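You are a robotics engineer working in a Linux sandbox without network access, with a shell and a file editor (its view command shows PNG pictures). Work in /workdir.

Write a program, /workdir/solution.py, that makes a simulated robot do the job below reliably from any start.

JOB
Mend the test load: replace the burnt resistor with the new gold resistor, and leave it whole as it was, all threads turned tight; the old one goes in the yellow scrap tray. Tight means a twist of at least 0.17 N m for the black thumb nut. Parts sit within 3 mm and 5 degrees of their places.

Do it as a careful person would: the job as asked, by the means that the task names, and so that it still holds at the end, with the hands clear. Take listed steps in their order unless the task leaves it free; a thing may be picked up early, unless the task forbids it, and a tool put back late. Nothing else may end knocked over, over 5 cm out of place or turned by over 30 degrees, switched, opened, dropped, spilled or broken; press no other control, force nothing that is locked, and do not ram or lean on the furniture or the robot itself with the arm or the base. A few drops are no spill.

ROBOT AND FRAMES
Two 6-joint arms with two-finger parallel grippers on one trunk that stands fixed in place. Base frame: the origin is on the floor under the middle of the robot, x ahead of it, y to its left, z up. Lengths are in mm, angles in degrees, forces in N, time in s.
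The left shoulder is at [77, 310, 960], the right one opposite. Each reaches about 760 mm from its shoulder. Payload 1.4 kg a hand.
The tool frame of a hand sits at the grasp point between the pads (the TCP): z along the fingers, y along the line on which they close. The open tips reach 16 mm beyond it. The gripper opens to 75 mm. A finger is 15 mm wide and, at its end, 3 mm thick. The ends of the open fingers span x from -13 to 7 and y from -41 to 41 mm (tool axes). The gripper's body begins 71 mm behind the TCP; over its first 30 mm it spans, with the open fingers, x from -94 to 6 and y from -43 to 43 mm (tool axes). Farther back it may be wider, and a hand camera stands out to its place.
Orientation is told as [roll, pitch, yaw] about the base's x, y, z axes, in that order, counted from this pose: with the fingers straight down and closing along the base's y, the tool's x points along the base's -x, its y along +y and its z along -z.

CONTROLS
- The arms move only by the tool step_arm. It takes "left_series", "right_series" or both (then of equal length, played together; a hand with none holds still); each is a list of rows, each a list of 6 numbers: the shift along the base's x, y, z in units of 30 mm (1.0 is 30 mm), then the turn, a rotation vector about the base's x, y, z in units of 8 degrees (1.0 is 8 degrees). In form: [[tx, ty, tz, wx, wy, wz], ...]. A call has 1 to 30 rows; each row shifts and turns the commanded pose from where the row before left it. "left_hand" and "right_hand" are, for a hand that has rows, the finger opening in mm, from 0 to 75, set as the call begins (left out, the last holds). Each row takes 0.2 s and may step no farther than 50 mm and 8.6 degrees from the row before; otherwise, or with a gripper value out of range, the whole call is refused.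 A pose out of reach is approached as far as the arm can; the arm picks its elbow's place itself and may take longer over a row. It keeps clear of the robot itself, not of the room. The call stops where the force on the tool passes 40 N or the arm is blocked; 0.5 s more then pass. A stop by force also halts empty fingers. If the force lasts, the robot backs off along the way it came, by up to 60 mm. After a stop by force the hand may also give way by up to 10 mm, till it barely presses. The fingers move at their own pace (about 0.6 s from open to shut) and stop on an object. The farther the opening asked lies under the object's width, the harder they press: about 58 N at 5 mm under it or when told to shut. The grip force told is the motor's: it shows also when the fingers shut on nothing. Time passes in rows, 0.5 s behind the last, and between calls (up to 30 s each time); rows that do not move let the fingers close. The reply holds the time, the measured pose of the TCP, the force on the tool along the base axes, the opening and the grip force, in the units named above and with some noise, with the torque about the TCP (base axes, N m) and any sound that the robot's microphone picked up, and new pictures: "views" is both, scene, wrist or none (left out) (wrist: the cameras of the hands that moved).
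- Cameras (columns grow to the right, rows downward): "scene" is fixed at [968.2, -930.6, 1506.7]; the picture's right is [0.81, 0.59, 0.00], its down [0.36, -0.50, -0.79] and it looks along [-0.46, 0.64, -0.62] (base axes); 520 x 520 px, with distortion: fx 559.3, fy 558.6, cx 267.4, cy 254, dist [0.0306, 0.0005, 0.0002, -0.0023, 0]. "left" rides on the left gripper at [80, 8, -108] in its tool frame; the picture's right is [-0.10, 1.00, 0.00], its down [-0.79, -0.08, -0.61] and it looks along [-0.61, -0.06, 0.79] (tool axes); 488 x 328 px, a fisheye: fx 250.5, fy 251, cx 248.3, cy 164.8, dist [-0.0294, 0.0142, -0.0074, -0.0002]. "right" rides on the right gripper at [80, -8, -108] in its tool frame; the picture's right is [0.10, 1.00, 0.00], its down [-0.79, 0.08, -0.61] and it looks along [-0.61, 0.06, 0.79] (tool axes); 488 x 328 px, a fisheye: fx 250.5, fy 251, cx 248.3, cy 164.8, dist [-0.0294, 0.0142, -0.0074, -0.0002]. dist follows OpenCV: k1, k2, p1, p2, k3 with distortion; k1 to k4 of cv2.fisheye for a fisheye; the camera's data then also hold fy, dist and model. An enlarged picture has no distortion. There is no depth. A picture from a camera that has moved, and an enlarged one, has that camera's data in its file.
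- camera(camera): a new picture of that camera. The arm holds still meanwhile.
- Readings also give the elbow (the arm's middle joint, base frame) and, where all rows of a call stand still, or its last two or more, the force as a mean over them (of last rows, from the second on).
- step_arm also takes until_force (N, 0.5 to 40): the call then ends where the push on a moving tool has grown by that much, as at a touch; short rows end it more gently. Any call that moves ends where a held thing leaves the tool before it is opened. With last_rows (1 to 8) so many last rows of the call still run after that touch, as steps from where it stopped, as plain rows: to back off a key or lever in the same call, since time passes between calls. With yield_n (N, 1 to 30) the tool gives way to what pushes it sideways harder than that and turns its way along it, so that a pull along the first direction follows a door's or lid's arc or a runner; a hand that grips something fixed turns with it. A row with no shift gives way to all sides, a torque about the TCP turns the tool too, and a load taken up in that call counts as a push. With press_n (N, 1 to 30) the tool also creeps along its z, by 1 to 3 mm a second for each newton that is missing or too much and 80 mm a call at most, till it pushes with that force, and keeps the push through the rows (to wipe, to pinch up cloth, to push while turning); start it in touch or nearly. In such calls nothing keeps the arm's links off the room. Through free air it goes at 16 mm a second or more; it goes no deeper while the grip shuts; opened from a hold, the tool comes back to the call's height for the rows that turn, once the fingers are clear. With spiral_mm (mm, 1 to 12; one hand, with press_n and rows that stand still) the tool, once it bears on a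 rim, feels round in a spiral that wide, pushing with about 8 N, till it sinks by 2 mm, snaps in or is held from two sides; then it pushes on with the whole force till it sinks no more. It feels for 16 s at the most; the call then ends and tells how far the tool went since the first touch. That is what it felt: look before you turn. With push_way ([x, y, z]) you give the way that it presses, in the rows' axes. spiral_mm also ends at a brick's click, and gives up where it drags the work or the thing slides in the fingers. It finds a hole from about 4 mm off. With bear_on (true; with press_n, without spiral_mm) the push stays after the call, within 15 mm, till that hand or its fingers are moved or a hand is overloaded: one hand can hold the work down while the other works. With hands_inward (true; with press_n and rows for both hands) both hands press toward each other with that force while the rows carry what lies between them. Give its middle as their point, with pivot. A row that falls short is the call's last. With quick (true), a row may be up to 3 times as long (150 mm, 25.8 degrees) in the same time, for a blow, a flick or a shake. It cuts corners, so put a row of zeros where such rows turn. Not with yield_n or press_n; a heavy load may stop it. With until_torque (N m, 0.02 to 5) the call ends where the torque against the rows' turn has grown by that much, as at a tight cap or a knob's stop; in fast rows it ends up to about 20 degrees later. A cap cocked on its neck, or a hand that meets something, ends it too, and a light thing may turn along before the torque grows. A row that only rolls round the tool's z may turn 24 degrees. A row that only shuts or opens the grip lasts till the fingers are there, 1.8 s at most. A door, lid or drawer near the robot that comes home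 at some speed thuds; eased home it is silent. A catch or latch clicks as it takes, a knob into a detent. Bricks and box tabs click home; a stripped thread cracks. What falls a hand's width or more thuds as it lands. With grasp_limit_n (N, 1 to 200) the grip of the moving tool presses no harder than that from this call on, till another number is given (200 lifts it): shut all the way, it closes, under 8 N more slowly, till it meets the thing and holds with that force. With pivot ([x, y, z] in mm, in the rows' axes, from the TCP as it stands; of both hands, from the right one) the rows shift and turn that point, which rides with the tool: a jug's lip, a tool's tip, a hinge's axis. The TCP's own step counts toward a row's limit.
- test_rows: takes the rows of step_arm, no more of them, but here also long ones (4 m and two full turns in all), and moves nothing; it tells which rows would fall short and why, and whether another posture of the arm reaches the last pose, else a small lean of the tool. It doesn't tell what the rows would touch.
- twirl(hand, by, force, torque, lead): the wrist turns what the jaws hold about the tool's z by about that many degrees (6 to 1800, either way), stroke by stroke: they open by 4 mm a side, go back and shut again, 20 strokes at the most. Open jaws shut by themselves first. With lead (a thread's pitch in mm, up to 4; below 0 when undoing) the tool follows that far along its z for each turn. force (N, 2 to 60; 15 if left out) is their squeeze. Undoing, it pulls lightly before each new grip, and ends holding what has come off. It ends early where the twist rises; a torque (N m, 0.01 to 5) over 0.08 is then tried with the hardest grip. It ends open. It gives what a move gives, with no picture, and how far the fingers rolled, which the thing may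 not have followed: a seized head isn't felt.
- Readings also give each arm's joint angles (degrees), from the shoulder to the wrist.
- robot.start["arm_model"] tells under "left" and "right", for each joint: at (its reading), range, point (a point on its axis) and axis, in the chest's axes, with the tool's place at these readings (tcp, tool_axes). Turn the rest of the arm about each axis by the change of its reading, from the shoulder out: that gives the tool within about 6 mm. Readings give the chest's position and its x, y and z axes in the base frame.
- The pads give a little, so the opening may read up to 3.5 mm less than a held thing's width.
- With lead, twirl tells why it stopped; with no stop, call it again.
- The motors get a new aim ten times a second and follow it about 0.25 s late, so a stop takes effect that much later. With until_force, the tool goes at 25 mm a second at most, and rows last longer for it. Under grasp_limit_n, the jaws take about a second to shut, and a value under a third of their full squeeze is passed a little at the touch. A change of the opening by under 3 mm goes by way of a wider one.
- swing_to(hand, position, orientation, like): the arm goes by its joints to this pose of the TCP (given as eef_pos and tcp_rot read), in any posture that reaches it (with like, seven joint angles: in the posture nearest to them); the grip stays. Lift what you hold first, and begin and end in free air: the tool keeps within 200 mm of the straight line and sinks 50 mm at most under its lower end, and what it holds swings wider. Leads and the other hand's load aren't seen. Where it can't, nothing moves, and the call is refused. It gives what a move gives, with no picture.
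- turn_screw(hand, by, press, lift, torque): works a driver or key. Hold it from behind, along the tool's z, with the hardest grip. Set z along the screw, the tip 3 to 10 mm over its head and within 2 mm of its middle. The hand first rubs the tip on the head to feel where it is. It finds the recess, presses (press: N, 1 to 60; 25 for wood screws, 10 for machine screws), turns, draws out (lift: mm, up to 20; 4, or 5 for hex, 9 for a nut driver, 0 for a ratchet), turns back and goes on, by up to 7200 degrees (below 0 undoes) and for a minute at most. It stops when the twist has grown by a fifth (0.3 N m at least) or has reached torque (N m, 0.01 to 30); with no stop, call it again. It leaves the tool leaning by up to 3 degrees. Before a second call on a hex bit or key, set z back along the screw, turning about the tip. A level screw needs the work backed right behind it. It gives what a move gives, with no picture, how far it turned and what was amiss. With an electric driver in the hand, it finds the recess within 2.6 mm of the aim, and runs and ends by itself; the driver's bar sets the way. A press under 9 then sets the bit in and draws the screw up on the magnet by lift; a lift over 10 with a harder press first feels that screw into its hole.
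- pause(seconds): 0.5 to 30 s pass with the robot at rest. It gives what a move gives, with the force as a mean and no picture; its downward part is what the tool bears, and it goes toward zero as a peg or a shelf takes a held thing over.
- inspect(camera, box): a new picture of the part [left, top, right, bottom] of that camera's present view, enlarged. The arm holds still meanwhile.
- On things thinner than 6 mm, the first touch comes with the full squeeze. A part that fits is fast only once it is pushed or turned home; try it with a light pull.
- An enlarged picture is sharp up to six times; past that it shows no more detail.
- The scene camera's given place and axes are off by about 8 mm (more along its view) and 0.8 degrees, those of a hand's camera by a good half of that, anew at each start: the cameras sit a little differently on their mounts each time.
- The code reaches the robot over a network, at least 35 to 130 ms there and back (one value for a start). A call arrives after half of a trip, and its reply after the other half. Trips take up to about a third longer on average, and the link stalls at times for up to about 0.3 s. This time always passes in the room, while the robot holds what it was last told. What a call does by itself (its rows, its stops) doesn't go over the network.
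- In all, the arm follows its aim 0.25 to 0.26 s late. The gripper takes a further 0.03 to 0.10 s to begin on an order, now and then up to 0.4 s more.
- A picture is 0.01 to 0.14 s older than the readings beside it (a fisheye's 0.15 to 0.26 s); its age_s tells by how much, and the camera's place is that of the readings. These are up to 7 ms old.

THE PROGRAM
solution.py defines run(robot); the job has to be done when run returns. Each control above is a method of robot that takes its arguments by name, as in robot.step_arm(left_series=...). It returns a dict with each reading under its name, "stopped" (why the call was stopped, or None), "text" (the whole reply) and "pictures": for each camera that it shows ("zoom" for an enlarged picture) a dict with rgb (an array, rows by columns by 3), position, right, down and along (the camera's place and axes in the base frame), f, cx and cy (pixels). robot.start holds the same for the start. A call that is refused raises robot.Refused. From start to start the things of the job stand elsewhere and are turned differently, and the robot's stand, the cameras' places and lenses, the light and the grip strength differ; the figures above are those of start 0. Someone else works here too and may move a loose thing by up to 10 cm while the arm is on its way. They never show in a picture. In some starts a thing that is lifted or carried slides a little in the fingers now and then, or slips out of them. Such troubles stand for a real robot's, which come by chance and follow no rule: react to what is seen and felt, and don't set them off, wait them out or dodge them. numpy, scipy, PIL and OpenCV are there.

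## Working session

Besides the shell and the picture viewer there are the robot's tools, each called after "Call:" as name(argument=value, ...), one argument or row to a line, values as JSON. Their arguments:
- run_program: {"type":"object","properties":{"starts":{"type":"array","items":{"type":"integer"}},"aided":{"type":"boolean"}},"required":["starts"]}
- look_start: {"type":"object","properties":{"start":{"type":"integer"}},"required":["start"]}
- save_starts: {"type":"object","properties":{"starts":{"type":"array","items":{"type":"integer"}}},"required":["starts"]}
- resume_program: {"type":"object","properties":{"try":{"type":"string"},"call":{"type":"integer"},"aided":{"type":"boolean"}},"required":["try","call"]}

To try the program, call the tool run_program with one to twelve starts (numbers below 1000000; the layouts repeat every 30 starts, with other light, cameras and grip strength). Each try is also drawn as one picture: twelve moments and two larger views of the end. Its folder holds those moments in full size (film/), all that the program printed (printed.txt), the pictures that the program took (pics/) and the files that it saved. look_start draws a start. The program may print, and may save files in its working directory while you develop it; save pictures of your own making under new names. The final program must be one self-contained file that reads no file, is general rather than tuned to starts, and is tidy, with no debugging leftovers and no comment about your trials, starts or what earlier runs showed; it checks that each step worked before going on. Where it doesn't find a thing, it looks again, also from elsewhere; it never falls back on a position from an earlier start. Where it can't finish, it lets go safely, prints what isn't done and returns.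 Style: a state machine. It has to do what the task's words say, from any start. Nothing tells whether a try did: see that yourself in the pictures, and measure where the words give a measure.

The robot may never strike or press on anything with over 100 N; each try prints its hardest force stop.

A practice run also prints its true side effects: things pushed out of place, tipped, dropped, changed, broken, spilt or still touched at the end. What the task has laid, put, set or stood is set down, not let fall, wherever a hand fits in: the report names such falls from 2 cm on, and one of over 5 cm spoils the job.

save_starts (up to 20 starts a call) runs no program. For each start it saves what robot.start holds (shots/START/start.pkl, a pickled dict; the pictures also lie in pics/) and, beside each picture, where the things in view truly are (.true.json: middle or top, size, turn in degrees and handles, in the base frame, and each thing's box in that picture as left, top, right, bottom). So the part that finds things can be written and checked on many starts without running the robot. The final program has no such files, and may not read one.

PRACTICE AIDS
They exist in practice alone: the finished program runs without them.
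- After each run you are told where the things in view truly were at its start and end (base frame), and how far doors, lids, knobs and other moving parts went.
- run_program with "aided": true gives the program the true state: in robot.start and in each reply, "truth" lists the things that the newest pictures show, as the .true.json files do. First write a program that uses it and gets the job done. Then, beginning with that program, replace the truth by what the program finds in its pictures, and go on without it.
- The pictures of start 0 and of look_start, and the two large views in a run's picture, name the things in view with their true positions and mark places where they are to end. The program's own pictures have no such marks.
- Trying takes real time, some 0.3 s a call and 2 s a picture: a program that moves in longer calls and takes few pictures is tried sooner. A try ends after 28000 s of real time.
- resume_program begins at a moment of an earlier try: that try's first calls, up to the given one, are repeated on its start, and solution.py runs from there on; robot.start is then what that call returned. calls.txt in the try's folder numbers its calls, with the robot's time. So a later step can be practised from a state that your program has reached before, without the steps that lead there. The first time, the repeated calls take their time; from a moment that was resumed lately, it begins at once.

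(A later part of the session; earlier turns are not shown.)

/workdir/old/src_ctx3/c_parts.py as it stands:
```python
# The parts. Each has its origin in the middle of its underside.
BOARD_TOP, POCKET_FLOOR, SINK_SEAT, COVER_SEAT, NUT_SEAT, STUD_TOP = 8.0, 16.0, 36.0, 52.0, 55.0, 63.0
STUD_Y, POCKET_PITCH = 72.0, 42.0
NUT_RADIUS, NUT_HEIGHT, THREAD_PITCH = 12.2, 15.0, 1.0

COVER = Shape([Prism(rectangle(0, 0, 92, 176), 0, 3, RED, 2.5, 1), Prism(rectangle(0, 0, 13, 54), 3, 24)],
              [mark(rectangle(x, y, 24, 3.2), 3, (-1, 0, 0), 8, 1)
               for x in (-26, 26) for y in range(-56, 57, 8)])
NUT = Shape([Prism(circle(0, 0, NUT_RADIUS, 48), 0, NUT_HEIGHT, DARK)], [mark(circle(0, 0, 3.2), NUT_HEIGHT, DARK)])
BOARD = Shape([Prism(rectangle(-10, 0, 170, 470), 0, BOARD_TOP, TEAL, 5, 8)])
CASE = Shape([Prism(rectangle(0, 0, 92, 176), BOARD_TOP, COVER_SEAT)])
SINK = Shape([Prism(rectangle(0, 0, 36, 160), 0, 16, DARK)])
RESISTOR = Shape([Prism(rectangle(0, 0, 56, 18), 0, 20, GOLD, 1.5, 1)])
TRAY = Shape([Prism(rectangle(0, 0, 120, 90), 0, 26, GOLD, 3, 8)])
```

```bash
cd /workdir && ls -la . src dev runs && cat src/a_geom.py src/b_shapes.py
```

```text
.:
total 88
drwxr-xr-x 10 agent agent  4096 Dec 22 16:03 .
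drwxr-xr-x 22 root  root   4096 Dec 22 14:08 ..
drwxr-xr-x  2 agent agent  4096 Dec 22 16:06 dev
drwxr-xr-x  3 agent agent  4096 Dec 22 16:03 old
drwxr-xr-x  2 agent agent  4096 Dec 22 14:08 pics
drwxr-xr-x 18 agent agent  4096 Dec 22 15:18 runs
drwxr-xr-x 32 agent agent  4096 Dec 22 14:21 shots
-rw-r--r--  1 agent agent 37499 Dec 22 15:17 solution.py
drwxr-xr-x  2 agent agent  4096 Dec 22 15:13 src
drwxr-xr-x  3 agent agent  4096 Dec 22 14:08 start0
-rw-r--r--  1 agent agent  1183 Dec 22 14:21 tab.py
drwxr-xr-x  2 agent agent  4096 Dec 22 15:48 tmp

dev:
total 140
drwxr-xr-x  2 agent agent 4096 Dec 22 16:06 .
drwxr-xr-x 10 agent agent 4096 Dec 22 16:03 ..
-rw-r--r--  1 agent agent 2028 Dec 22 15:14 an10.py
-rw-r--r--  1 agent agent  856 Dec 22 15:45 an11.py
-rw-r--r--  1 agent agent 2055 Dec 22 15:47 an12.py
-rw-r--r--  1 agent agent 1193 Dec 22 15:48 an13.py
-rw-r--r--  1 agent agent 4212 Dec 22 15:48 an14.py
-rw-r--r--  1 agent agent  338 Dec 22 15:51 an15.py
-rw-r--r--  1 agent agent 1982 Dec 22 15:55 an16.py
-rw-r--r--  1 agent agent 1287 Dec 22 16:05 an17.py
-rw-r--r--  1 agent agent 2580 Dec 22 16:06 an18.py
-rw-r--r--  1 agent agent 1055 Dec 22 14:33 an2.py
-rw-r--r--  1 agent agent 1497 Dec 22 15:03 an6.py
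-rw-r--r--  1 agent agent 2261 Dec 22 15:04 an7.py
-rw-r--r--  1 agent agent 2782 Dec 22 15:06 an8.py
-rw-r--r--  1 agent agent 1852 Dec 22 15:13 an9.py
-rw-r--r--  1 agent agent 2093 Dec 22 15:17 dbg.py
-rw-r--r--  1 agent agent  796 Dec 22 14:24 e1.py
-rw-r--r--  1 agent agent 1677 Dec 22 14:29 e2.py
-rw-r--r--  1 agent agent 1292 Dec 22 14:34 e3.py
-rw-r--r--  1 agent agent  930 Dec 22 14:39 e4.py
-rw-r--r--  1 agent agent 1499 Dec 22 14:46 e5.py
-rw-r--r--  1 agent agent 1378 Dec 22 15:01 e6.py
-rw-r--r--  1 agent agent 2299 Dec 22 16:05 lib.py
-rwxr-xr-x  1 agent agent   48 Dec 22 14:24 mk.sh
-rw-r--r--  1 agent agent  833 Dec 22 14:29 mont.py
-rw-r--r--  1 agent agent 2605 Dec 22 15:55 pf.py
-rw-r--r--  1 agent agent 8613 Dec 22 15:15 s1.py
-rw-r--r--  1 agent agent  338 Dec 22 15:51 sh.py
-rw-r--r--  1 agent agent 4875 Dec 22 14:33 vlib.py
-rw-r--r--  1 agent agent 1993 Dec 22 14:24 xlib.py

runs:
total 72
drwxr-xr-x 18 agent agent 4096 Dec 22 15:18 .
drwxr-xr-x 10 agent agent 4096 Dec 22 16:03 ..
drwxr-xr-x  4 agent agent 4096 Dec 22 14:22 003_start1
drwxr-xr-x  4 agent agent 4096 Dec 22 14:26 004_start0
drwxr-xr-x  4 agent agent 4096 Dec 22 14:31 005_start2
drwxr-xr-x  4 agent agent 4096 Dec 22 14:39 006_start2
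drwxr-xr-x  4 agent agent 4096 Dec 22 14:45 007_start2
drwxr-xr-x  4 agent agent 4096 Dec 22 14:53 008_start2
drwxr-xr-x  4 agent agent 4096 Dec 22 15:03 009_start1
drwxr-xr-x  4 agent agent 4096 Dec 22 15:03 009_start10
drwxr-xr-x  4 agent agent 4096 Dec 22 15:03 009_start13
drwxr-xr-x  4 agent agent 4096 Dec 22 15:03 009_start5
drwxr-xr-x  4 agent agent 4096 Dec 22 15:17 010_start14
drwxr-xr-x  4 agent agent 4096 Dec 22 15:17 010_start28
drwxr-xr-x  4 agent agent 4096 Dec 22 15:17 010_start4
drwxr-xr-x  4 agent agent 4096 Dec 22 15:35 011_start14
drwxr-xr-x  4 agent agent 4096 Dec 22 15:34 011_start28
drwxr-xr-x  4 agent agent 4096 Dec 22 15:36 011_start4

src:
total 52
drwxr-xr-x  2 agent agent 4096 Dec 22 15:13 .
drwxr-xr-x 10 agent agent 4096 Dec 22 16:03 ..
-rw-r--r--  1 agent agent 2033 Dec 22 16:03 a_geom.py
-rw-r--r--  1 agent agent 5914 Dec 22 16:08 b_shapes.py
-rw-r--r--  1 agent agent 3422 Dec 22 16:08 c_parts.py
-rw-r--r--  1 agent agent 9452 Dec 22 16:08 d_view.py
-rw-r--r--  1 agent agent 6886 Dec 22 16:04 e_chain.py
-rw-r--r--  1 agent agent 6402 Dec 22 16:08 f_arm.py
"""Mends the test load with the left arm, guided by the camera on its hand.

Lengths are in mm and angles in degrees; poses are 4 x 4 matrices. The work frame has its
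origin on the table under the middle of the case, x away from the robot and z up.
"""
from collections import namedtuple
from itertools import combinations, product

import cv2
import numpy as np
from scipy.spatial import ConvexHull


class Setback(Exception):
    """A step did not work; it may be tried again."""


# ------------------------------------------------------------------ poses

UP = np.array([0.0, 0.0, 1.0])
FINGERS_DOWN = np.diag([-1.0, 1.0, -1.0])


def rot(vector):
    return cv2.Rodrigues(np.radians(np.asarray(vector, float)))[0]


def rotvec(matrix):
    return np.degrees(cv2.Rodrigues(np.ascontiguousarray(matrix[:3, :3]))[0].ravel())


def pose(position=(0, 0, 0), rotation=np.eye(3)):
    result = np.eye(4)
    result[:3, :3], result[:3, 3] = rotation, position
    return result


def flat(x, y, z, yaw=0.0):
    return pose([x, y, z], rot([0, 0, yaw]))


def inverse(p):
    return pose(-p[:3, 3] @ p[:3, :3], p[:3, :3].T)


def apply(p, points):
    return np.asarray(points, float) @ p[:3, :3].T + p[:3, 3]


def about(point, vector):
    """The turn by a rotation vector about a point."""
    turn = rot(vector)
    return pose(point - turn @ point, turn)


def raised(p, height):
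    return pose(height * UP) @ p


def difference(a, b):
    """The shift and the rotation vector that lead from pose a to pose b."""
    return np.concatenate([b[:3, 3] - a[:3, 3], rotvec(b[:3, :3] @ a[:3, :3].T)])


def moved(p, step):
    return pose(p[:3, 3] + step[:3], rot(step[3:]) @ p[:3, :3])


def heading(p):
    return np.degrees(np.arctan2(p[1, 0], p[0, 0]))


def tilt(p):
    return np.degrees(np.arccos(np.clip(p[2, 2], -1, 1)))


def wrap(angle, period=360.0):
    return (angle + period / 2) % period - period / 2


def length(vector):
    return float(np.linalg.norm(vector))


def unit(vector):
    return vector / length(vector)


# ------------------------------------------------------------------ shapes

# A tint weighs red, green, blue and the least of the three so that a thing stands out from what surrounds it.
RED, GOLD, SOOTY = (1, -.5, -.5, 0), (.5, .5, -1, 0), (0, -.5, -.5, 0)
LIGHT, DARK, GREY = (.33, .33, .33, 0), (-.33, -.33, -.33, 0), (0, 0, 0, 1)


def edge(a, b, outward, tint, step=3.0, trim=0.0):
    """Samples of an edge, as rows of point, direction, outward direction and tint."""
    a, b = np.asarray(a, float), np.asarray(b, float)
    size = length(b - a)
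    way = (b - a) / size
    count = max(1, round((size - 2 * trim) / step))
    along = trim + (np.arange(count) + .5) / count * (size - 2 * trim)
    return np.c_[a + along[:, None] * way, np.tile(np.r_[way, outward, tint], (count, 1))]


def mirrored(samples, signs=((1, 1), (1, -1), (-1, 1), (-1, -1))):
    """Edge samples with their mirror images in x and y."""
    return np.vstack([samples * np.r_[[x, y, 1] * 3, 1, 1, 1, 1] for x, y in signs])


def rectangle(x, y, size_x, size_y):
    return np.array([[1, 1], [-1, 1], [-1, -1], [1, -1]]) * [size_x / 2, size_y / 2] + [x, y]


def circle(x, y, radius, sides=24):
    angles = np.arange(sides) * 2 * np.pi / sides
    return np.c_[x + radius * np.cos(angles), y + radius * np.sin(angles)]


def mark(outline, z, tint, step=3.0, trim=0.0):
    """The edge of a flat patch that has more of the tint than what lies around it."""
    return np.vstack([edge([*a, z], [*b, z], [b[1] - a[1], a[0] - b[0], 0] / np.hypot(*(b - a)), tint, step, trim)
                      for a, b in zip(outline, np.roll(outline, -1, 0))])


class Solid:
    """A convex body."""

    def __init__(self, corners):
        self.corners = np.asarray(corners, float)
        self.planes = np.unique(ConvexHull(self.corners).equations.round(6), axis=0)

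    def hides(self, eye, points, grow):
        """Tells for each point whether this body lies between it and the eye."""
        outside = self.planes[:, :3] @ eye + self.planes[:, 3] - grow
        rate = (points - eye) @ self.planes[:, :3].T
        crossing = -outside / np.where(np.abs(rate) < 1e-9, 1e-9, rate)
        enters = np.where(rate <= -1e-9, crossing, 0).max(1)
        leaves = np.where(rate > -1e-9, crossing, 1).min(1)
        return np.maximum(enters, 0) < np.minimum(leaves, 1)

    def gaps(self, points):
        return (points @ self.planes[:, :3].T + self.planes[:, 3]).max(1)

    def contour(self, eye):
        return []


class Prism(Solid):
    """An upright prism; with a tint, its contour is looked for in the pictures."""

    def __init__(self, outline, low, high, tint=None, step=2.0, trim=0.0):
        count = len(outline)
        super().__init__(np.c_[np.vstack([outline, outline]), np.repeat([low, high], count)])
        self.edges = []
        if tint is None:
            return
        sides = np.roll(outline, -1, 0) - outline
        normals = np.c_[sides[:, 1], -sides[:, 0], np.zeros(count)] / np.hypot(*sides.T)[:, None]
        for i in range(count):
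            a, b = outline[i], outline[(i + 1) % count]
            for start, end, other in (([*a, high], [*b, high], UP), ([*a, low], [*b, low], -UP),
                                      ([*a, low], [*a, high], normals[i - 1])):
                samples = edge(start, end, normals[i] + other, tint, step, trim)
                self.edges.append((np.array(start), normals[i], other, samples))

    def contour(self, eye):
        return [samples for point, one, other, samples in self.edges
                if ((eye - point) @ one > 0) != ((eye - point) @ other > 0)]


class Shape:
    """A thing made of convex bodies, with marks on it. Creases are marks that show from their outer side only."""

    def __init__(self, solids, marks=(), creases=()):
        self.solids, self.marks, self.creases = solids, list(marks), creases
        self.corners = np.vstack([np.zeros((0, 3))] + ([s.corners for s in solids] or [m[:, :3] for m in marks]))

    def hides(self, eye, points, grow):
        return np.any([np.zeros(len(points), bool)] + [solid.hides(eye, points, grow) for solid in self.solids], 0)

    def gaps(self, points):
        return np.min([solid.gaps(points) for solid in self.solids], 0)

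    def edges(self, eye, with_marks=True):
        contours = [samples for solid in self.solids for samples in solid.contour(eye)]
        creases = [rows[((eye - rows[:, :3]) * rows[:, 6:9]).sum(1) > 0] for rows in self.creases]
        rows = np.vstack(contours + (self.marks + creases if with_marks or not contours else []))
        return rows[~self.hides(eye, rows[:, :3], -0.15)]

    def probes(self, step=6.0):
        """Points spread over the bodies."""
        return np.vstack([np.linspace(a, b, int(length(b - a) / step) + 2) for solid in self.solids
                          for a, b in combinations(solid.corners[::len(solid.corners) // 16 + 1], 2)])


def finger_solids(width):
    """The fingers at this opening, in the tool frame."""
    sections = ((16, -6, 2.5), (-15, -28, 6.5), (-71, -70, 24))
    return [Solid([[x, side * (width / 2 + y), z] for z, back, thick in pair for x in (6, back) for y in (0, thick)])
            for side in (-1, 1) for pair in (sections[:2], sections[1:])]


def fingertip_shape(width):
    """The edges that the camera sees of the fingers' ends, in the tool frame."""
    lines = (((5.5, 1.1, 16), (5.5, 2.0, 16), (1, 0, 1), .15), ((6, 2.56, 13), (6, 5.21, -2), (0, 1, 0), 1.5),
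             ((3, -.28, 16), (-4, -.28, 16), (0, -1, 0), 1.4), ((-8, -.32, 13), (-16, -.68, 1.5), (0, -1, 0), 2.8))
    half = np.array([0, width / 2, 0])
    return Shape([], [mirrored(edge(a + half, b + half, out, (.3, -.65, -.65, 0), step), ((1, 1), (1, -1)))
                      for a, b, out, step in lines])


GRIPPER_BODY = Prism(rectangle(-44, 0, 100, 120), -200, -71)
CAMERA_BODY = Prism(rectangle(80, 0, 50, 60), -140, -90)
```

```bash
cd /workdir && cat src/c_parts.py src/d_view.py
```

```text
# The parts. Each has its origin in the middle of its underside.
BOARD_TOP, SOCKET_FLOOR, SOCKET_RIM, SINK_SEAT, COVER_SEAT, NUT_SEAT, STUD_TOP = 8.0, 16.0, 21.2, 36.0, 52.0, 55.0, 63.0
STUD_Y, SOCKET_YS, THREAD_PITCH, TRAY_FLOOR = 72.0, (-42.0, 0.0, 42.0), 1.0, 4.0
FIN_XS = np.linspace(-17, 17, 7)


def case_shape(gold_ys):
    """The open case, in the work frame, with gold resistors in these sockets."""
    solids = [Prism(rectangle(0, 0, 91.6, 175.6), BOARD_TOP, SOCKET_FLOOR - 1)]
    for side in (-1, 1):
        solids += [Prism(rectangle(0, side * 86.1, 91.8, 3.7), BOARD_TOP, COVER_SEAT),
                   Prism(rectangle(side * 44.05, 0, 3.7, 170), BOARD_TOP, 31.8),
                   Prism(circle(0, side * STUD_Y, 3, 8), BOARD_TOP, STUD_TOP)]
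    lines = (((0, 87.95, 52.15), (44, 87.95, 52.15), (0, 1, 0), GREY, 3),
             ((0, 84.25, 52.15), (44, 84.25, 52.15), (0, -1, 0), GREY, 4),
             ((45.9, 85, 52.15), (45.9, 87.2, 52.15), (1, 0, 0), GREY, .7),
             ((45.9, 0, 31.8), (45.9, 82, 31.8), (1, 0, 0), GREY, 4),
             ((42.2, 0, 31.8), (42.2, 82, 31.8), (-1, 0, 0), GREY, 5),
             ((46, 0, 9.65), (46, 66, 9.65), (1, 0, -1), RED, 5),
             ((0, 88, 9.65), (26, 88, 9.65), (0, 1, -1), RED, 4))
    solids += [Prism(rectangle(0, y, 60, 22.6), BOARD_TOP, SOCKET_RIM + .8) for y in SOCKET_YS]
    solids += [Prism(rectangle(0, y, 55.8, 17.75), SOCKET_FLOOR, SINK_SEAT, GOLD, 1.5, 1) for y in gold_ys]
    return Shape(solids, [mirrored(edge(*line)) for line in lines] + [label_mark(y, SOCKET_FLOOR) for y in gold_ys])


def label_mark(y, z):
    return mark(rectangle(0, y, 50, 14.05), z + 20.5, LIGHT, 2.5, 1)


BOARD = Shape([Prism(rectangle(-10, 0, 170, 470), 0, BOARD_TOP)])
BRACKETS = Shape([Prism(rectangle(0, 0, 106, 190), BOARD_TOP, 20)])
STUD = Shape([Prism(circle(0, 0, 3), 0.5, 7, GREY, 1)])
COVER = Shape([Prism(rectangle(0, 0, 92, 176), 0, 3, RED, 2.5, 1), Prism(rectangle(0, 0, 13, 54), 3, 24)],
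              [mark(rectangle(x, y, 24, 3.2), 3, (-1, 0, 0, 0), 8, 1) for x in (-26, 26) for y in range(-56, 57, 8)])
NUT = Shape([Prism(circle(0, 0, 12.2, 48), 0, 15, DARK)], [mark(circle(0, 0, 3.2), 15, DARK)])
SINK = Shape([Prism(rectangle(0, 0, 36, 160), 0, 4, DARK, 3, 1), Prism(rectangle(0, 0, 35.8, 120), 4, 15.8)],
             [edge((x + side, -58, 16), (x + side, 58, 16), (side, 0, 0), GREY, 12)
              for x in FIN_XS for side in (-1, 1) if abs(x + side) < 17]
             + [edge((x - .6, side * 60, 16), (x + .6, side * 60, 16), (0, side, 0), GREY, .6)
                for x in FIN_XS for side in (-1, 1)],
             [edge((-17, side * 80, 4), (17, side * 80, 4), (0, side, 0), GREY, 2) for side in (-1, 1)]
             + [edge((x - .6, side * 60, 4), (x + .6, side * 60, 4), (0, side, 0), DARK, .6)
                for x in FIN_XS for side in (-1, 1)]
             + [mark(circle(0, side * STUD_Y, 4)[::-1], 4, GREY) for side in (-1, 1)])
BLOCK = Shape([Prism(rectangle(0, 0, 56, 19), .5, 19.5, GOLD, 1.5, 1)])
RESISTOR = Shape([Prism(rectangle(0, 0, 55.8, 17.75), 0, 20, GOLD, 1.5, 1)], [label_mark(0, 0)])
BURNT = Shape([Prism(rectangle(0, 0, 56, 18), 0, 20, SOOTY, 1.5, 1)])
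TRAY_OUTLINE = Shape([Prism(rectangle(0, 0, 120, 90), 0, 26, GOLD, 3, 7)])
TRAY = Shape([Prism(rectangle(0, side * 42.5, 120, 5), 0, 26) for side in (-1, 1)]
             + [Prism(rectangle(side * 57.5, 0, 5, 90), 0, 26) for side in (-1, 1)])


# ------------------------------------------------------------------ pictures

Fit = namedtuple("Fit", "pose support count information")


def camera_pose(picture):
    left, _, right = np.linalg.svd(np.array([picture["right"], picture["down"], picture["along"]], float).T)
    return pose(picture["position"], left @ right)


def sample(image, pixels, method=cv2.INTER_CUBIC):
    """The colours at an array of pixel positions."""
    grid = np.asarray(pixels, np.float32).reshape(len(pixels), -1, 2)
    return cv2.remap(image, grid, None, method, borderMode=cv2.BORDER_REPLICATE).reshape(*np.shape(pixels)[:-1], 4)


class View:
    """A picture of the hand camera, with the poses of camera and tool in the work frame."""

    def __init__(self, picture, width):
        self.image = np.dstack([picture["rgb"], np.min(picture["rgb"], 2)]).astype(np.float32)
        self.focal = np.array([picture["f"], picture.get("fy", picture["f"])], float)
        self.centre = np.array([picture["cx"], picture["cy"]], float)
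        self.fisheye = np.asarray(picture["dist"], float) if picture.get("model") == "fisheye" else None
        self.reading, self.hand = camera_pose(picture), Shape([GRIPPER_BODY, *finger_solids(width)])
        self.joints = self.camera = self.tool = None

    @property
    def eye(self):
        return self.camera[:3, 3]

    def bent(self, angle):
        return np.polyval(np.r_[self.fisheye[::-1], 1], angle * angle)

    def project(self, points):
        local = (np.atleast_2d(points) - self.eye) @ self.camera[:3, :3]
        if self.fisheye is None:
            return local[:, :2] / np.maximum(local[:, 2:], 1e-3) * self.focal + self.centre
        radius = np.hypot(local[:, 0], local[:, 1]) + 1e-9
        angle = np.minimum(np.arctan2(radius, local[:, 2]), 1.45)
        return local[:, :2] * (angle * self.bent(angle) / radius)[:, None] * self.focal + self.centre

    def on_plane(self, pixels, z):
        """Where the rays through these pixels meet the level z."""
        plane = (np.atleast_2d(pixels) - self.centre) / self.focal
        if self.fisheye is not None:
            angle = radius = np.hypot(*plane.T) + 1e-9
            for _ in range(6):
                angle = radius / self.bent(angle)
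            plane = plane * (np.tan(np.minimum(angle, 1.5)) / radius)[:, None]
        rays = np.c_[plane, np.ones(len(plane))] @ self.camera[:3, :3].T
        return self.eye + rays * ((z - self.eye[2]) / np.minimum(rays[:, 2], -1e-3))[:, None]

    def sees(self, points, others=(), grow=1.0):
        """Tells for each point whether it is in the picture and hidden by neither the hand nor the others."""
        pixels = self.project(points)
        seen = (pixels > 3).all(1) & (pixels < np.array(self.image.shape[1::-1]) - 4).all(1)
        if self.fisheye is not None:
            seen &= np.hypot(*((pixels - self.centre) / self.focal).T) < 1.0
        for shape, place in [(self.hand, self.tool), *others]:
            back = inverse(place)
            seen[seen] = ~shape.hides(apply(back, self.eye), apply(back, points[seen]), grow)
        return seen

    def colours(self, points):
        """The colours at an array of points."""
        return sample(self.image, self.project(points.reshape(-1, 3)).reshape(*points.shape[:-1], 2))

    def scale(self, point):
        """Pixels to the mm at this point."""
        return self.focal[0] / length(point - self.eye)

    def visible_edges(self, shape, place, others, with_marks=True):
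        rows = shape.edges(apply(inverse(place), self.eye), with_marks)
        return rows[self.sees(apply(place, rows[:, :3]), others)]

    def expected(self, rows, place):
        """Where the edge samples fall in the picture, and their outward normals there."""
        points = apply(place, rows[:, :3])
        pixels = self.project(points)
        way = self.project(points + .2 * rows[:, 3:6] @ place[:3, :3].T) - pixels
        out = self.project(points + .2 * rows[:, 6:9] @ place[:3, :3].T) - pixels
        normals = np.c_[-way[:, 1], way[:, 0]] / (np.hypot(*way.T)[:, None] + 1e-12)
        return pixels, normals * np.where((normals * out).sum(1) < 0, -1, 1)[:, None]

    def edges_near(self, pixels, normals, tints, reach):
        """Finds along each normal the place where the tint drops most."""
        span = max(2, round(reach / 5), round(self.focal[0] / 500))
        offsets = np.arange(-2 * round(reach) - span - 1, 2 * round(reach) + span + 2) / 2
        lines = pixels[:, None] + offsets[:, None] * normals[:, None]
        aside = np.c_[-normals[:, 1], normals[:, 0]][:, None] * span / 2
        profile = (sum(sample(self.image, lines + k * aside) for k in (-1, 0, 1)) * tints[:, None]).sum(2) / 3
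        drops, offsets = profile[:, :-2 * span] - profile[:, 2 * span:], offsets[span:-span]
        peaks = (drops[:, 1:-1] >= drops[:, :-2]) & (drops[:, 1:-1] >= drops[:, 2:])
        best = 1 + np.argmax(drops[:, 1:-1] * peaks * np.exp(-.5 * (offsets[1:-1] / reach) ** 2), 1)
        before, at, after = (drops[np.arange(len(best)), best + k] for k in (-1, 0, 1))
        fine = np.clip(.25 * (before - after) / np.minimum(before - 2 * at + after, -1e-6), -.5, .5)
        return pixels + (offsets[best] + fine)[:, None] * normals, (at > 3) & (at >= before) & (at >= after)

    def likely_places(self, rows, guess, search, turn):
        """The few poses, shifted by up to search and turned by up to turn, whose edges match the picture best."""
        middle = apply(guess, rows[:, :3].mean(0))
        stride = max(1.0, search * self.scale(middle) / 16)
        smooth = cv2.GaussianBlur(self.image, (0, 0), stride)
        steps = np.arange(-search * self.scale(middle), search * self.scale(middle) + .1, stride)
        shifts = np.stack(np.meshgrid(steps, steps), -1)
        to_space = np.linalg.pinv((self.project(middle + np.eye(3)) - self.project(middle)).T)
        turns = round(turn * np.ptp(rows[:, :2], axis=0).max() / 300)
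        peaks = []
        for depth, yaw in product((-.6, 0, .6), np.linspace(-turn, turn, 2 * turns + 1) if turns else [0]):
            place = pose(depth * search * unit(middle - self.eye)) @ about(middle, yaw * UP) @ guess
            pixels, normals = self.expected(rows, place)
            spots = pixels[:, None, None] + shifts
            inner, outer = (sample(smooth, spots + k * stride * normals[:, None, None], cv2.INTER_LINEAR) for k in (-1, 1))
            score = np.tanh(np.einsum("nijc,nc->nij", inner - outer, rows[:, 9:]) / 15).mean(0)
            score *= 1 - .1 * (shifts ** 2).sum(2) / steps[0] ** 2
            peaks += [(score[i, j], pose(to_space @ shifts[i, j]) @ place)
                      for i, j in np.argwhere(score >= cv2.dilate(score, np.ones((5, 5))))]
        return [place for _, place in sorted(peaks, key=lambda peak: -peak[0])[:4]]

    def refine(self, shape, place, guess, spread, others, reach):
        """Draws a shape's edges onto those in the picture that lie within reach."""
        prior, scale = np.diag(1 / np.square(spread)), self.scale(apply(place, shape.corners.mean(0)))
        finest = max(1.5, .5 * scale)
        for window in [*np.geomspace(max(reach * scale, finest), finest, 4 if reach < 3 else 8), finest]:
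            rows = self.visible_edges(shape, place, others, window <= max(2.5 * scale, finest + .01))
            if len(rows) < 8:
                return Fit(guess, 0.0, 0, np.zeros((6, 6)))
            pixels, normals = self.expected(rows, place)
            found, good = self.edges_near(pixels, normals, rows[:, 9:], window)
            for _ in range(3):
                points = apply(place, rows[:, :3])
                errors = ((self.project(points) - found) * normals).sum(1)
                rates = np.stack([((self.project(points + .01 * axis) - found) * normals).sum(1) - errors
                                  for axis in np.eye(3)], 1) / .01
                slopes = np.c_[rates, np.radians(np.cross(points - place[:3, 3], rates))]
                weights = good / (1 + (3 * errors / window) ** 2) ** 2 / (window / 3) ** 2
                information = slopes.T @ (slopes * weights[:, None])
                pull = slopes.T @ (weights * errors) + prior @ difference(guess, place)
                place = moved(place, -np.linalg.solve(information + prior, pull))
        matched = normals[good & (np.abs(errors) < .65 * finest)]
        shares = np.linalg.eigvals(np.linalg.solve(normals.T @ normals + np.eye(2), matched.T @ matched))
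        return Fit(place, float(shares.real.min()), len(matched), information)

    def fit(self, shape, guess, spread, others=(), search=0.0, turn=0.0, reach=1.5):
        """Fits a shape to the picture. spread: how far guess may be off, in its three shifts and three turns.

        The support of the result is the share of its edges that were found, in the direction where it is least.
        """
        rows = self.visible_edges(shape, guess, others)
        starts = [guess]
        if search and len(rows) >= 8:
            starts += self.likely_places(rows[::len(rows) // 150 + 1], guess, search, turn)
        return max((self.refine(shape, start, guess, spread, others, reach) for start in starts),
                   key=lambda fit: fit.support * fit.count / (1 + .02 * length(difference(guess, fit.pose) / spread) ** 2))


def best(fits):
    return max(fits, key=lambda fit: fit.support * fit.count, default=Fit(np.eye(4), 0.0, 0, np.zeros((6, 6))))
```

```bash
cd /workdir && cat src/e_chain.py src/f_arm.py
```

```text
# ------------------------------------------------------------------ the arm's geometry

GRIP_POINT = np.array([-2.0, 0.0, 11.0])    # the middle of the pads' ends, in the tool frame
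MOVING_JOINTS = [0, 1, 3, 4, 5, 6]
JOINT_RESERVE = np.array([[8, 8], [8, 8], [38, 25], [12, 12], [20, 20], [9, 9]])    # kept from the limits in plans


def read_pose(reply, side):
    roll, pitch, yaw = reply[side + "_tcp_rot"]
    return pose(reply[side + "_eef_pos"], rot([0, 0, yaw]) @ rot([0, pitch, 0]) @ rot([roll, 0, 0]) @ FINGERS_DOWN)


def hand_at(point, yaw, lean, roll=0.0):
    """The tool pose with the pads' ends at a point; lean tips the wrist back, toward the camera's side."""
    turn = rot([0, 0, yaw]) @ rot([0, -lean, 0]) @ rot([roll, 0, 0]) @ FINGERS_DOWN
    return pose(point - turn @ GRIP_POINT, turn)


def hand_angles(tool):
    """Yaw, lean and roll of a tool pose."""
    turn = tool[:3, :3] @ FINGERS_DOWN
    return np.degrees([np.arctan2(turn[1, 0], turn[0, 0]), np.arcsin(turn[2, 0]), np.arctan2(turn[2, 1], turn[2, 2])])


def tips_depth(lean):
    """How far the fingers' lowest corner lies under the grip point."""
    return max(-apply(hand_at(np.zeros(3), 0, lean), [[6, 0, 16], [-6, 0, 16]])[:, 2])


class Chain:
    """An arm's joints as the motors read them, in the base frame."""

    def __init__(self, start, side):
        model = {key: np.array(value, float) for key, value in start["arm_model"][side].items()}
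        chest = pose(start["chest position"], np.array(start["chest axes"], float).T)
        self.zero, self.limits = model["at"][MOVING_JOINTS], model["range"][MOVING_JOINTS]
        self.points = apply(chest, model["point"][MOVING_JOINTS])
        self.axes = np.array([unit(chest[:3, :3] @ axis) for axis in model["axis"][MOVING_JOINTS]])
        self.tool = read_pose(start, side)

    def links(self, joints):
        result = [np.eye(4)]
        for point, axis, angle in zip(self.points, self.axes, joints - self.zero):
            result.append(result[-1] @ about(point, axis * angle))
        return result

    def place(self, joints):
        return self.links(joints)[-1] @ self.tool

    def bearing(self, p):
        x, y = p[:2, 3] - self.points[0, :2]
        return np.degrees(np.arctan2(y, x))

    def solve(self, target, joints=None):
        """The joint angles that reach a pose, nearest to the given ones; None if there are none."""
        if joints is None:
            swing = self.bearing(self.tool) - self.bearing(target)
            joints = self.zero + [swing, 0, 0, 0, 0, wrap(heading(self.tool) - heading(target) - swing)]
        for _ in range(15):
            links = np.array(self.links(joints))
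            tool = links[-1] @ self.tool
            error = difference(tool, target)
            if length(error) < .02:
                return joints
            axes = np.einsum("nij,nj->ni", links[:-1, :3, :3], self.axes)
            points = np.einsum("nij,nj->ni", links[:-1, :3, :3], self.points) + links[:-1, :3, 3]
            slopes = np.c_[np.radians(np.cross(axes, tool[:3, 3] - points)), axes].T
            step = np.linalg.solve(slopes.T @ slopes + 1e-4 * np.eye(6), slopes.T @ error)
            joints = joints + step / max(1, np.abs(step).max() / 25)
        return None

    def margin(self, joints):
        """By how many degrees the joints stay within the range that plans may use."""
        if joints is None:
            return -90.0
        return (np.c_[joints - self.limits[:, 0], self.limits[:, 1] - joints] - JOINT_RESERVE).min()


class Calibration:
    """Tells where hand and camera truly are, from the joints' readings. It learns from pictures of the case.

    Its numbers are the offsets of the six joints, the shift and turn of the arm's base, the shift
    of the hand on the wrist and the turn of the camera on the hand. The anchor takes up the rest,
    so that the latest sighting is met exactly.
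    """

    def __init__(self, start, side):
        self.chain = Chain(start, side)
        self.nominal_mount = inverse(self.chain.tool) @ camera_pose(start["pictures"][side])
        self.origin, self.anchor, self.camera_shift = np.eye(4), np.eye(4), np.zeros(3)
        self.spread = np.repeat([3.0, 25.0, 2.5, 2.5, 0.5], [6, 3, 3, 3, 3])
        self.numbers = np.zeros(18)
        self.sightings = []

    def base(self, numbers):
        return self.origin @ pose(numbers[6:9]) @ about(self.chain.points[0], numbers[9:12])

    def mount(self, numbers):
        return about(GRIP_POINT, numbers[15:]) @ pose(self.camera_shift) @ self.nominal_mount

    def tool(self, joints):
        numbers = self.numbers
        return self.anchor @ self.base(numbers) @ self.chain.place(joints + numbers[:6]) @ pose(numbers[12:15])

    def joints_for(self, tool, near=None):
        numbers = self.numbers
        target = inverse(self.anchor @ self.base(numbers)) @ tool @ pose(-numbers[12:15])
        joints = self.chain.solve(target, None if near is None else near + numbers[:6])
        return None if joints is None else joints - numbers[:6]

    def place(self, view):
        view.tool = self.tool(view.joints)
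        view.camera = view.tool @ self.mount(self.numbers)
        return view

    def learn(self, view, fit, place):
        """Takes in that the thing of this fit truly has the given pose."""
        noise = np.diag(np.repeat([0.7, 0.2], 3) ** 2) + 4 * np.linalg.inv(fit.information + 1e-4 * np.eye(6))
        seen = inverse(view.camera) @ fit.pose
        known = [np.abs(sighting[0] - view.joints).max() < 6 for sighting in self.sightings]
        if sum(known) < 2:
            self.sightings.append((view.joints, seen, place, np.linalg.inv(np.linalg.cholesky(noise))))
            self.update()
        self.anchor = np.eye(4)
        self.anchor = place @ inverse(self.tool(view.joints) @ self.mount(self.numbers) @ seen)
        self.place(view)

    def errors(self, numbers):
        base, hand = self.base(numbers), pose(numbers[12:15]) @ self.mount(numbers)
        return np.concatenate([weight @ difference(place, base @ self.chain.place(joints + numbers[:6]) @ hand @ seen)
                               for joints, seen, place, weight in self.sightings])

    def update(self):
        """Fits the numbers to all sightings; those that disagree with the rest count less."""
        errors = self.errors(self.numbers)
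        slopes = np.stack([self.errors(self.numbers + step) - errors for step in .05 * np.eye(18)], 1) / .05
        step, weights = np.zeros(18), np.ones(len(errors))
        for _ in range(5):
            step = -np.linalg.solve(slopes.T @ (slopes * weights[:, None]) + np.diag(self.spread ** -2),
                                    slopes.T @ (weights * errors) + self.numbers / self.spread ** 2)
            weights = 1 / np.sqrt(1 + ((errors + slopes @ step) / 2) ** 2)
        self.numbers = self.numbers + step


# ------------------------------------------------------------------ moving and looking

JOINT_DRAG = np.array([0.17, 0.17, 0.25, 0.4, 0.35, 0.35])    # how far friction lets each joint trail its command


class Arm:
    """One arm with its gripper and camera. Poses are in the work frame."""

    def __init__(self, robot, side):
        self.robot, self.side = robot, side
        self.calibration = Calibration(robot.start, side)
        self.chain = self.calibration.chain
        self.lens = View(robot.start["pictures"][side], 0)
        self.note(robot.start)
        self.command = self.joints

    def note(self, reply):
        side = self.side
        told = np.array(reply[side + "_joint angles"], float)[MOVING_JOINTS]
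        exact = self.chain.solve(read_pose(reply, side), told)
        self.joints = told if exact is None else exact
        self.width, self.squeeze = reply[side + "_width"], reply[side + "_grip_force"]
        self.force, self.moment = np.array(reply[side + "_wrist_force"]), np.array(reply[side + "_moment"])

    @property
    def tool(self):
        return self.calibration.tool(self.joints)

    @property
    def point(self):
        return apply(self.tool, GRIP_POINT)

    @property
    def foot(self):
        """A point on the axis round which the whole arm swings."""
        return apply(self.calibration.origin, self.chain.points[0])

    def bearing(self, point):
        x, y = (point - self.foot)[:2]
        return np.degrees(np.arctan2(y, x))

    def reaches(self, *targets):
        return all(self.chain.margin(self.calibration.joints_for(target)) >= 0 for target in targets)

    def over(self, point, turn=0.0):
        """A pose to look from: at the point or as near to it as the arm gets, leaning no more than it must."""
        back = unit((self.foot - point) * [1, 1, 0])
        for short, lean in product(range(0, 400, 25), (8, 16, 24)):
            target = hand_at(point + short * back, self.bearing(point) + turn, lean)
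            if self.reaches(target):
                return target
        raise Setback("no place to look from is in reach")

    def play(self, path, opening=None, wait=0, **options):
        """Runs through poses, one a row, after some rows at rest. Each joint is led by its drag."""
        joints, commands, lead = self.joints, [self.command] * (wait + 1), np.zeros(6)
        for target in path:
            previous, joints = joints, self.calibration.joints_for(target, joints)
            if self.chain.margin(joints) < -7:
                raise Setback("a pose on the way is out of reach")
            lead = np.clip(lead + 5 * (joints - previous), -JOINT_DRAG, JOINT_DRAG)
            commands.append(joints + lead)
        places = [self.chain.place(command) for command in commands]
        rows = [(difference(a, b) / np.repeat([30, 8], 3)).tolist() for a, b in zip(places, places[1:])]
        if opening is not None:
            options[self.side + "_hand"] = float(opening)
        for first in range(0, len(rows), 30):
            reply = self.robot.step_arm(**{self.side + "_series": rows[first:first + 30]}, **options)
            self.note(reply)
            if reply["stopped"]:
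                self.command = self.joints
                raise Setback("the arm was stopped: " + reply["stopped"])
        self.command = commands[-1]

    def path(self, start, end, step, turn=6.5):
        """Poses from start to end, in steps of so many mm and degrees; the wrist turns the way that it can."""
        ends = []
        for tool in (start, end):
            point, angles = apply(tool, GRIP_POINT), hand_angles(tool)
            angles[0] = self.bearing(point) + wrap(angles[0] - self.bearing(point))
            ends.append(np.r_[point, angles])
        change = ends[1] - ends[0]
        count = int(max(length(change[:3]) / step, np.abs(change[3:]).sum() / turn)) + 1
        return [hand_at(p[:3], *p[3:]) for p in np.linspace(*ends, count + 1)[1:]]

    def go(self, *targets, step=30.0, **options):
        """Moves through free air."""
        stops = [self.tool, *targets]
        legs = [self.path(a, b, step) + [b] for a, b in zip(stops, stops[1:]) if length(difference(a, b)) > .01]
        self.play(sum(legs, []), **options)
        if length(self.point - apply(targets[-1], GRIP_POINT)) > 10:
            raise Setback("the arm did not get where it was sent")
        self.command = self.joints + np.clip(self.command - self.joints, -JOINT_DRAG, JOINT_DRAG)

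    def feel(self, target, step, give):
        """Moves straight up or down till the target is reached or the hand trails by give. Tells which."""
        height = self.tool[2, 3] - target[2, 3]
        for rest in np.linspace(height, 0, int(abs(height) / step) + 2)[1:]:
            self.play([raised(target, rest)] * 2)
            if (self.tool[2, 3] - target[2, 3] - rest) * np.sign(height) > give:
                return False
        return True

    def relax(self):
        """Takes the push off whatever the hand touches."""
        self.play([self.tool])

    def shut(self, force):
        self.play([], 0, wait=6, grasp_limit_n=force)

    def open(self, width):
        for _ in range(3):
            self.play([], width, wait=2)
            if abs(self.width - width) < 2:
                return

    def view(self, picture):
        view = View(picture, self.width)
        exact = self.chain.solve(view.reading @ inverse(self.calibration.nominal_mount), self.joints)
        view.joints = self.joints if exact is None else exact
        return self.calibration.place(view)

    def look(self):
        """The camera's whole picture."""
        return self.view(self.robot.camera(camera=self.side)["pictures"][self.side])

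    def look_at(self, points, border=8.0):
        """An enlarged picture of what lies within border of these points."""
        self.lens.joints = self.joints
        lens = self.calibration.place(self.lens)
        size = np.array(lens.image.shape[1::-1])
        pixels = np.clip(lens.project(points), 0, size)
        half = np.minimum(np.maximum(np.ptp(pixels, axis=0) / 2 + border * lens.scale(points.mean(0)), 36), size / 2)
        middle = np.clip((pixels.min(0) + pixels.max(0)) / 2, half, size - half)
        box = [int(value) for value in np.r_[middle - half, middle + half]]
        return self.view(self.robot.inspect(camera=self.side, box=box)["pictures"]["zoom"])
```

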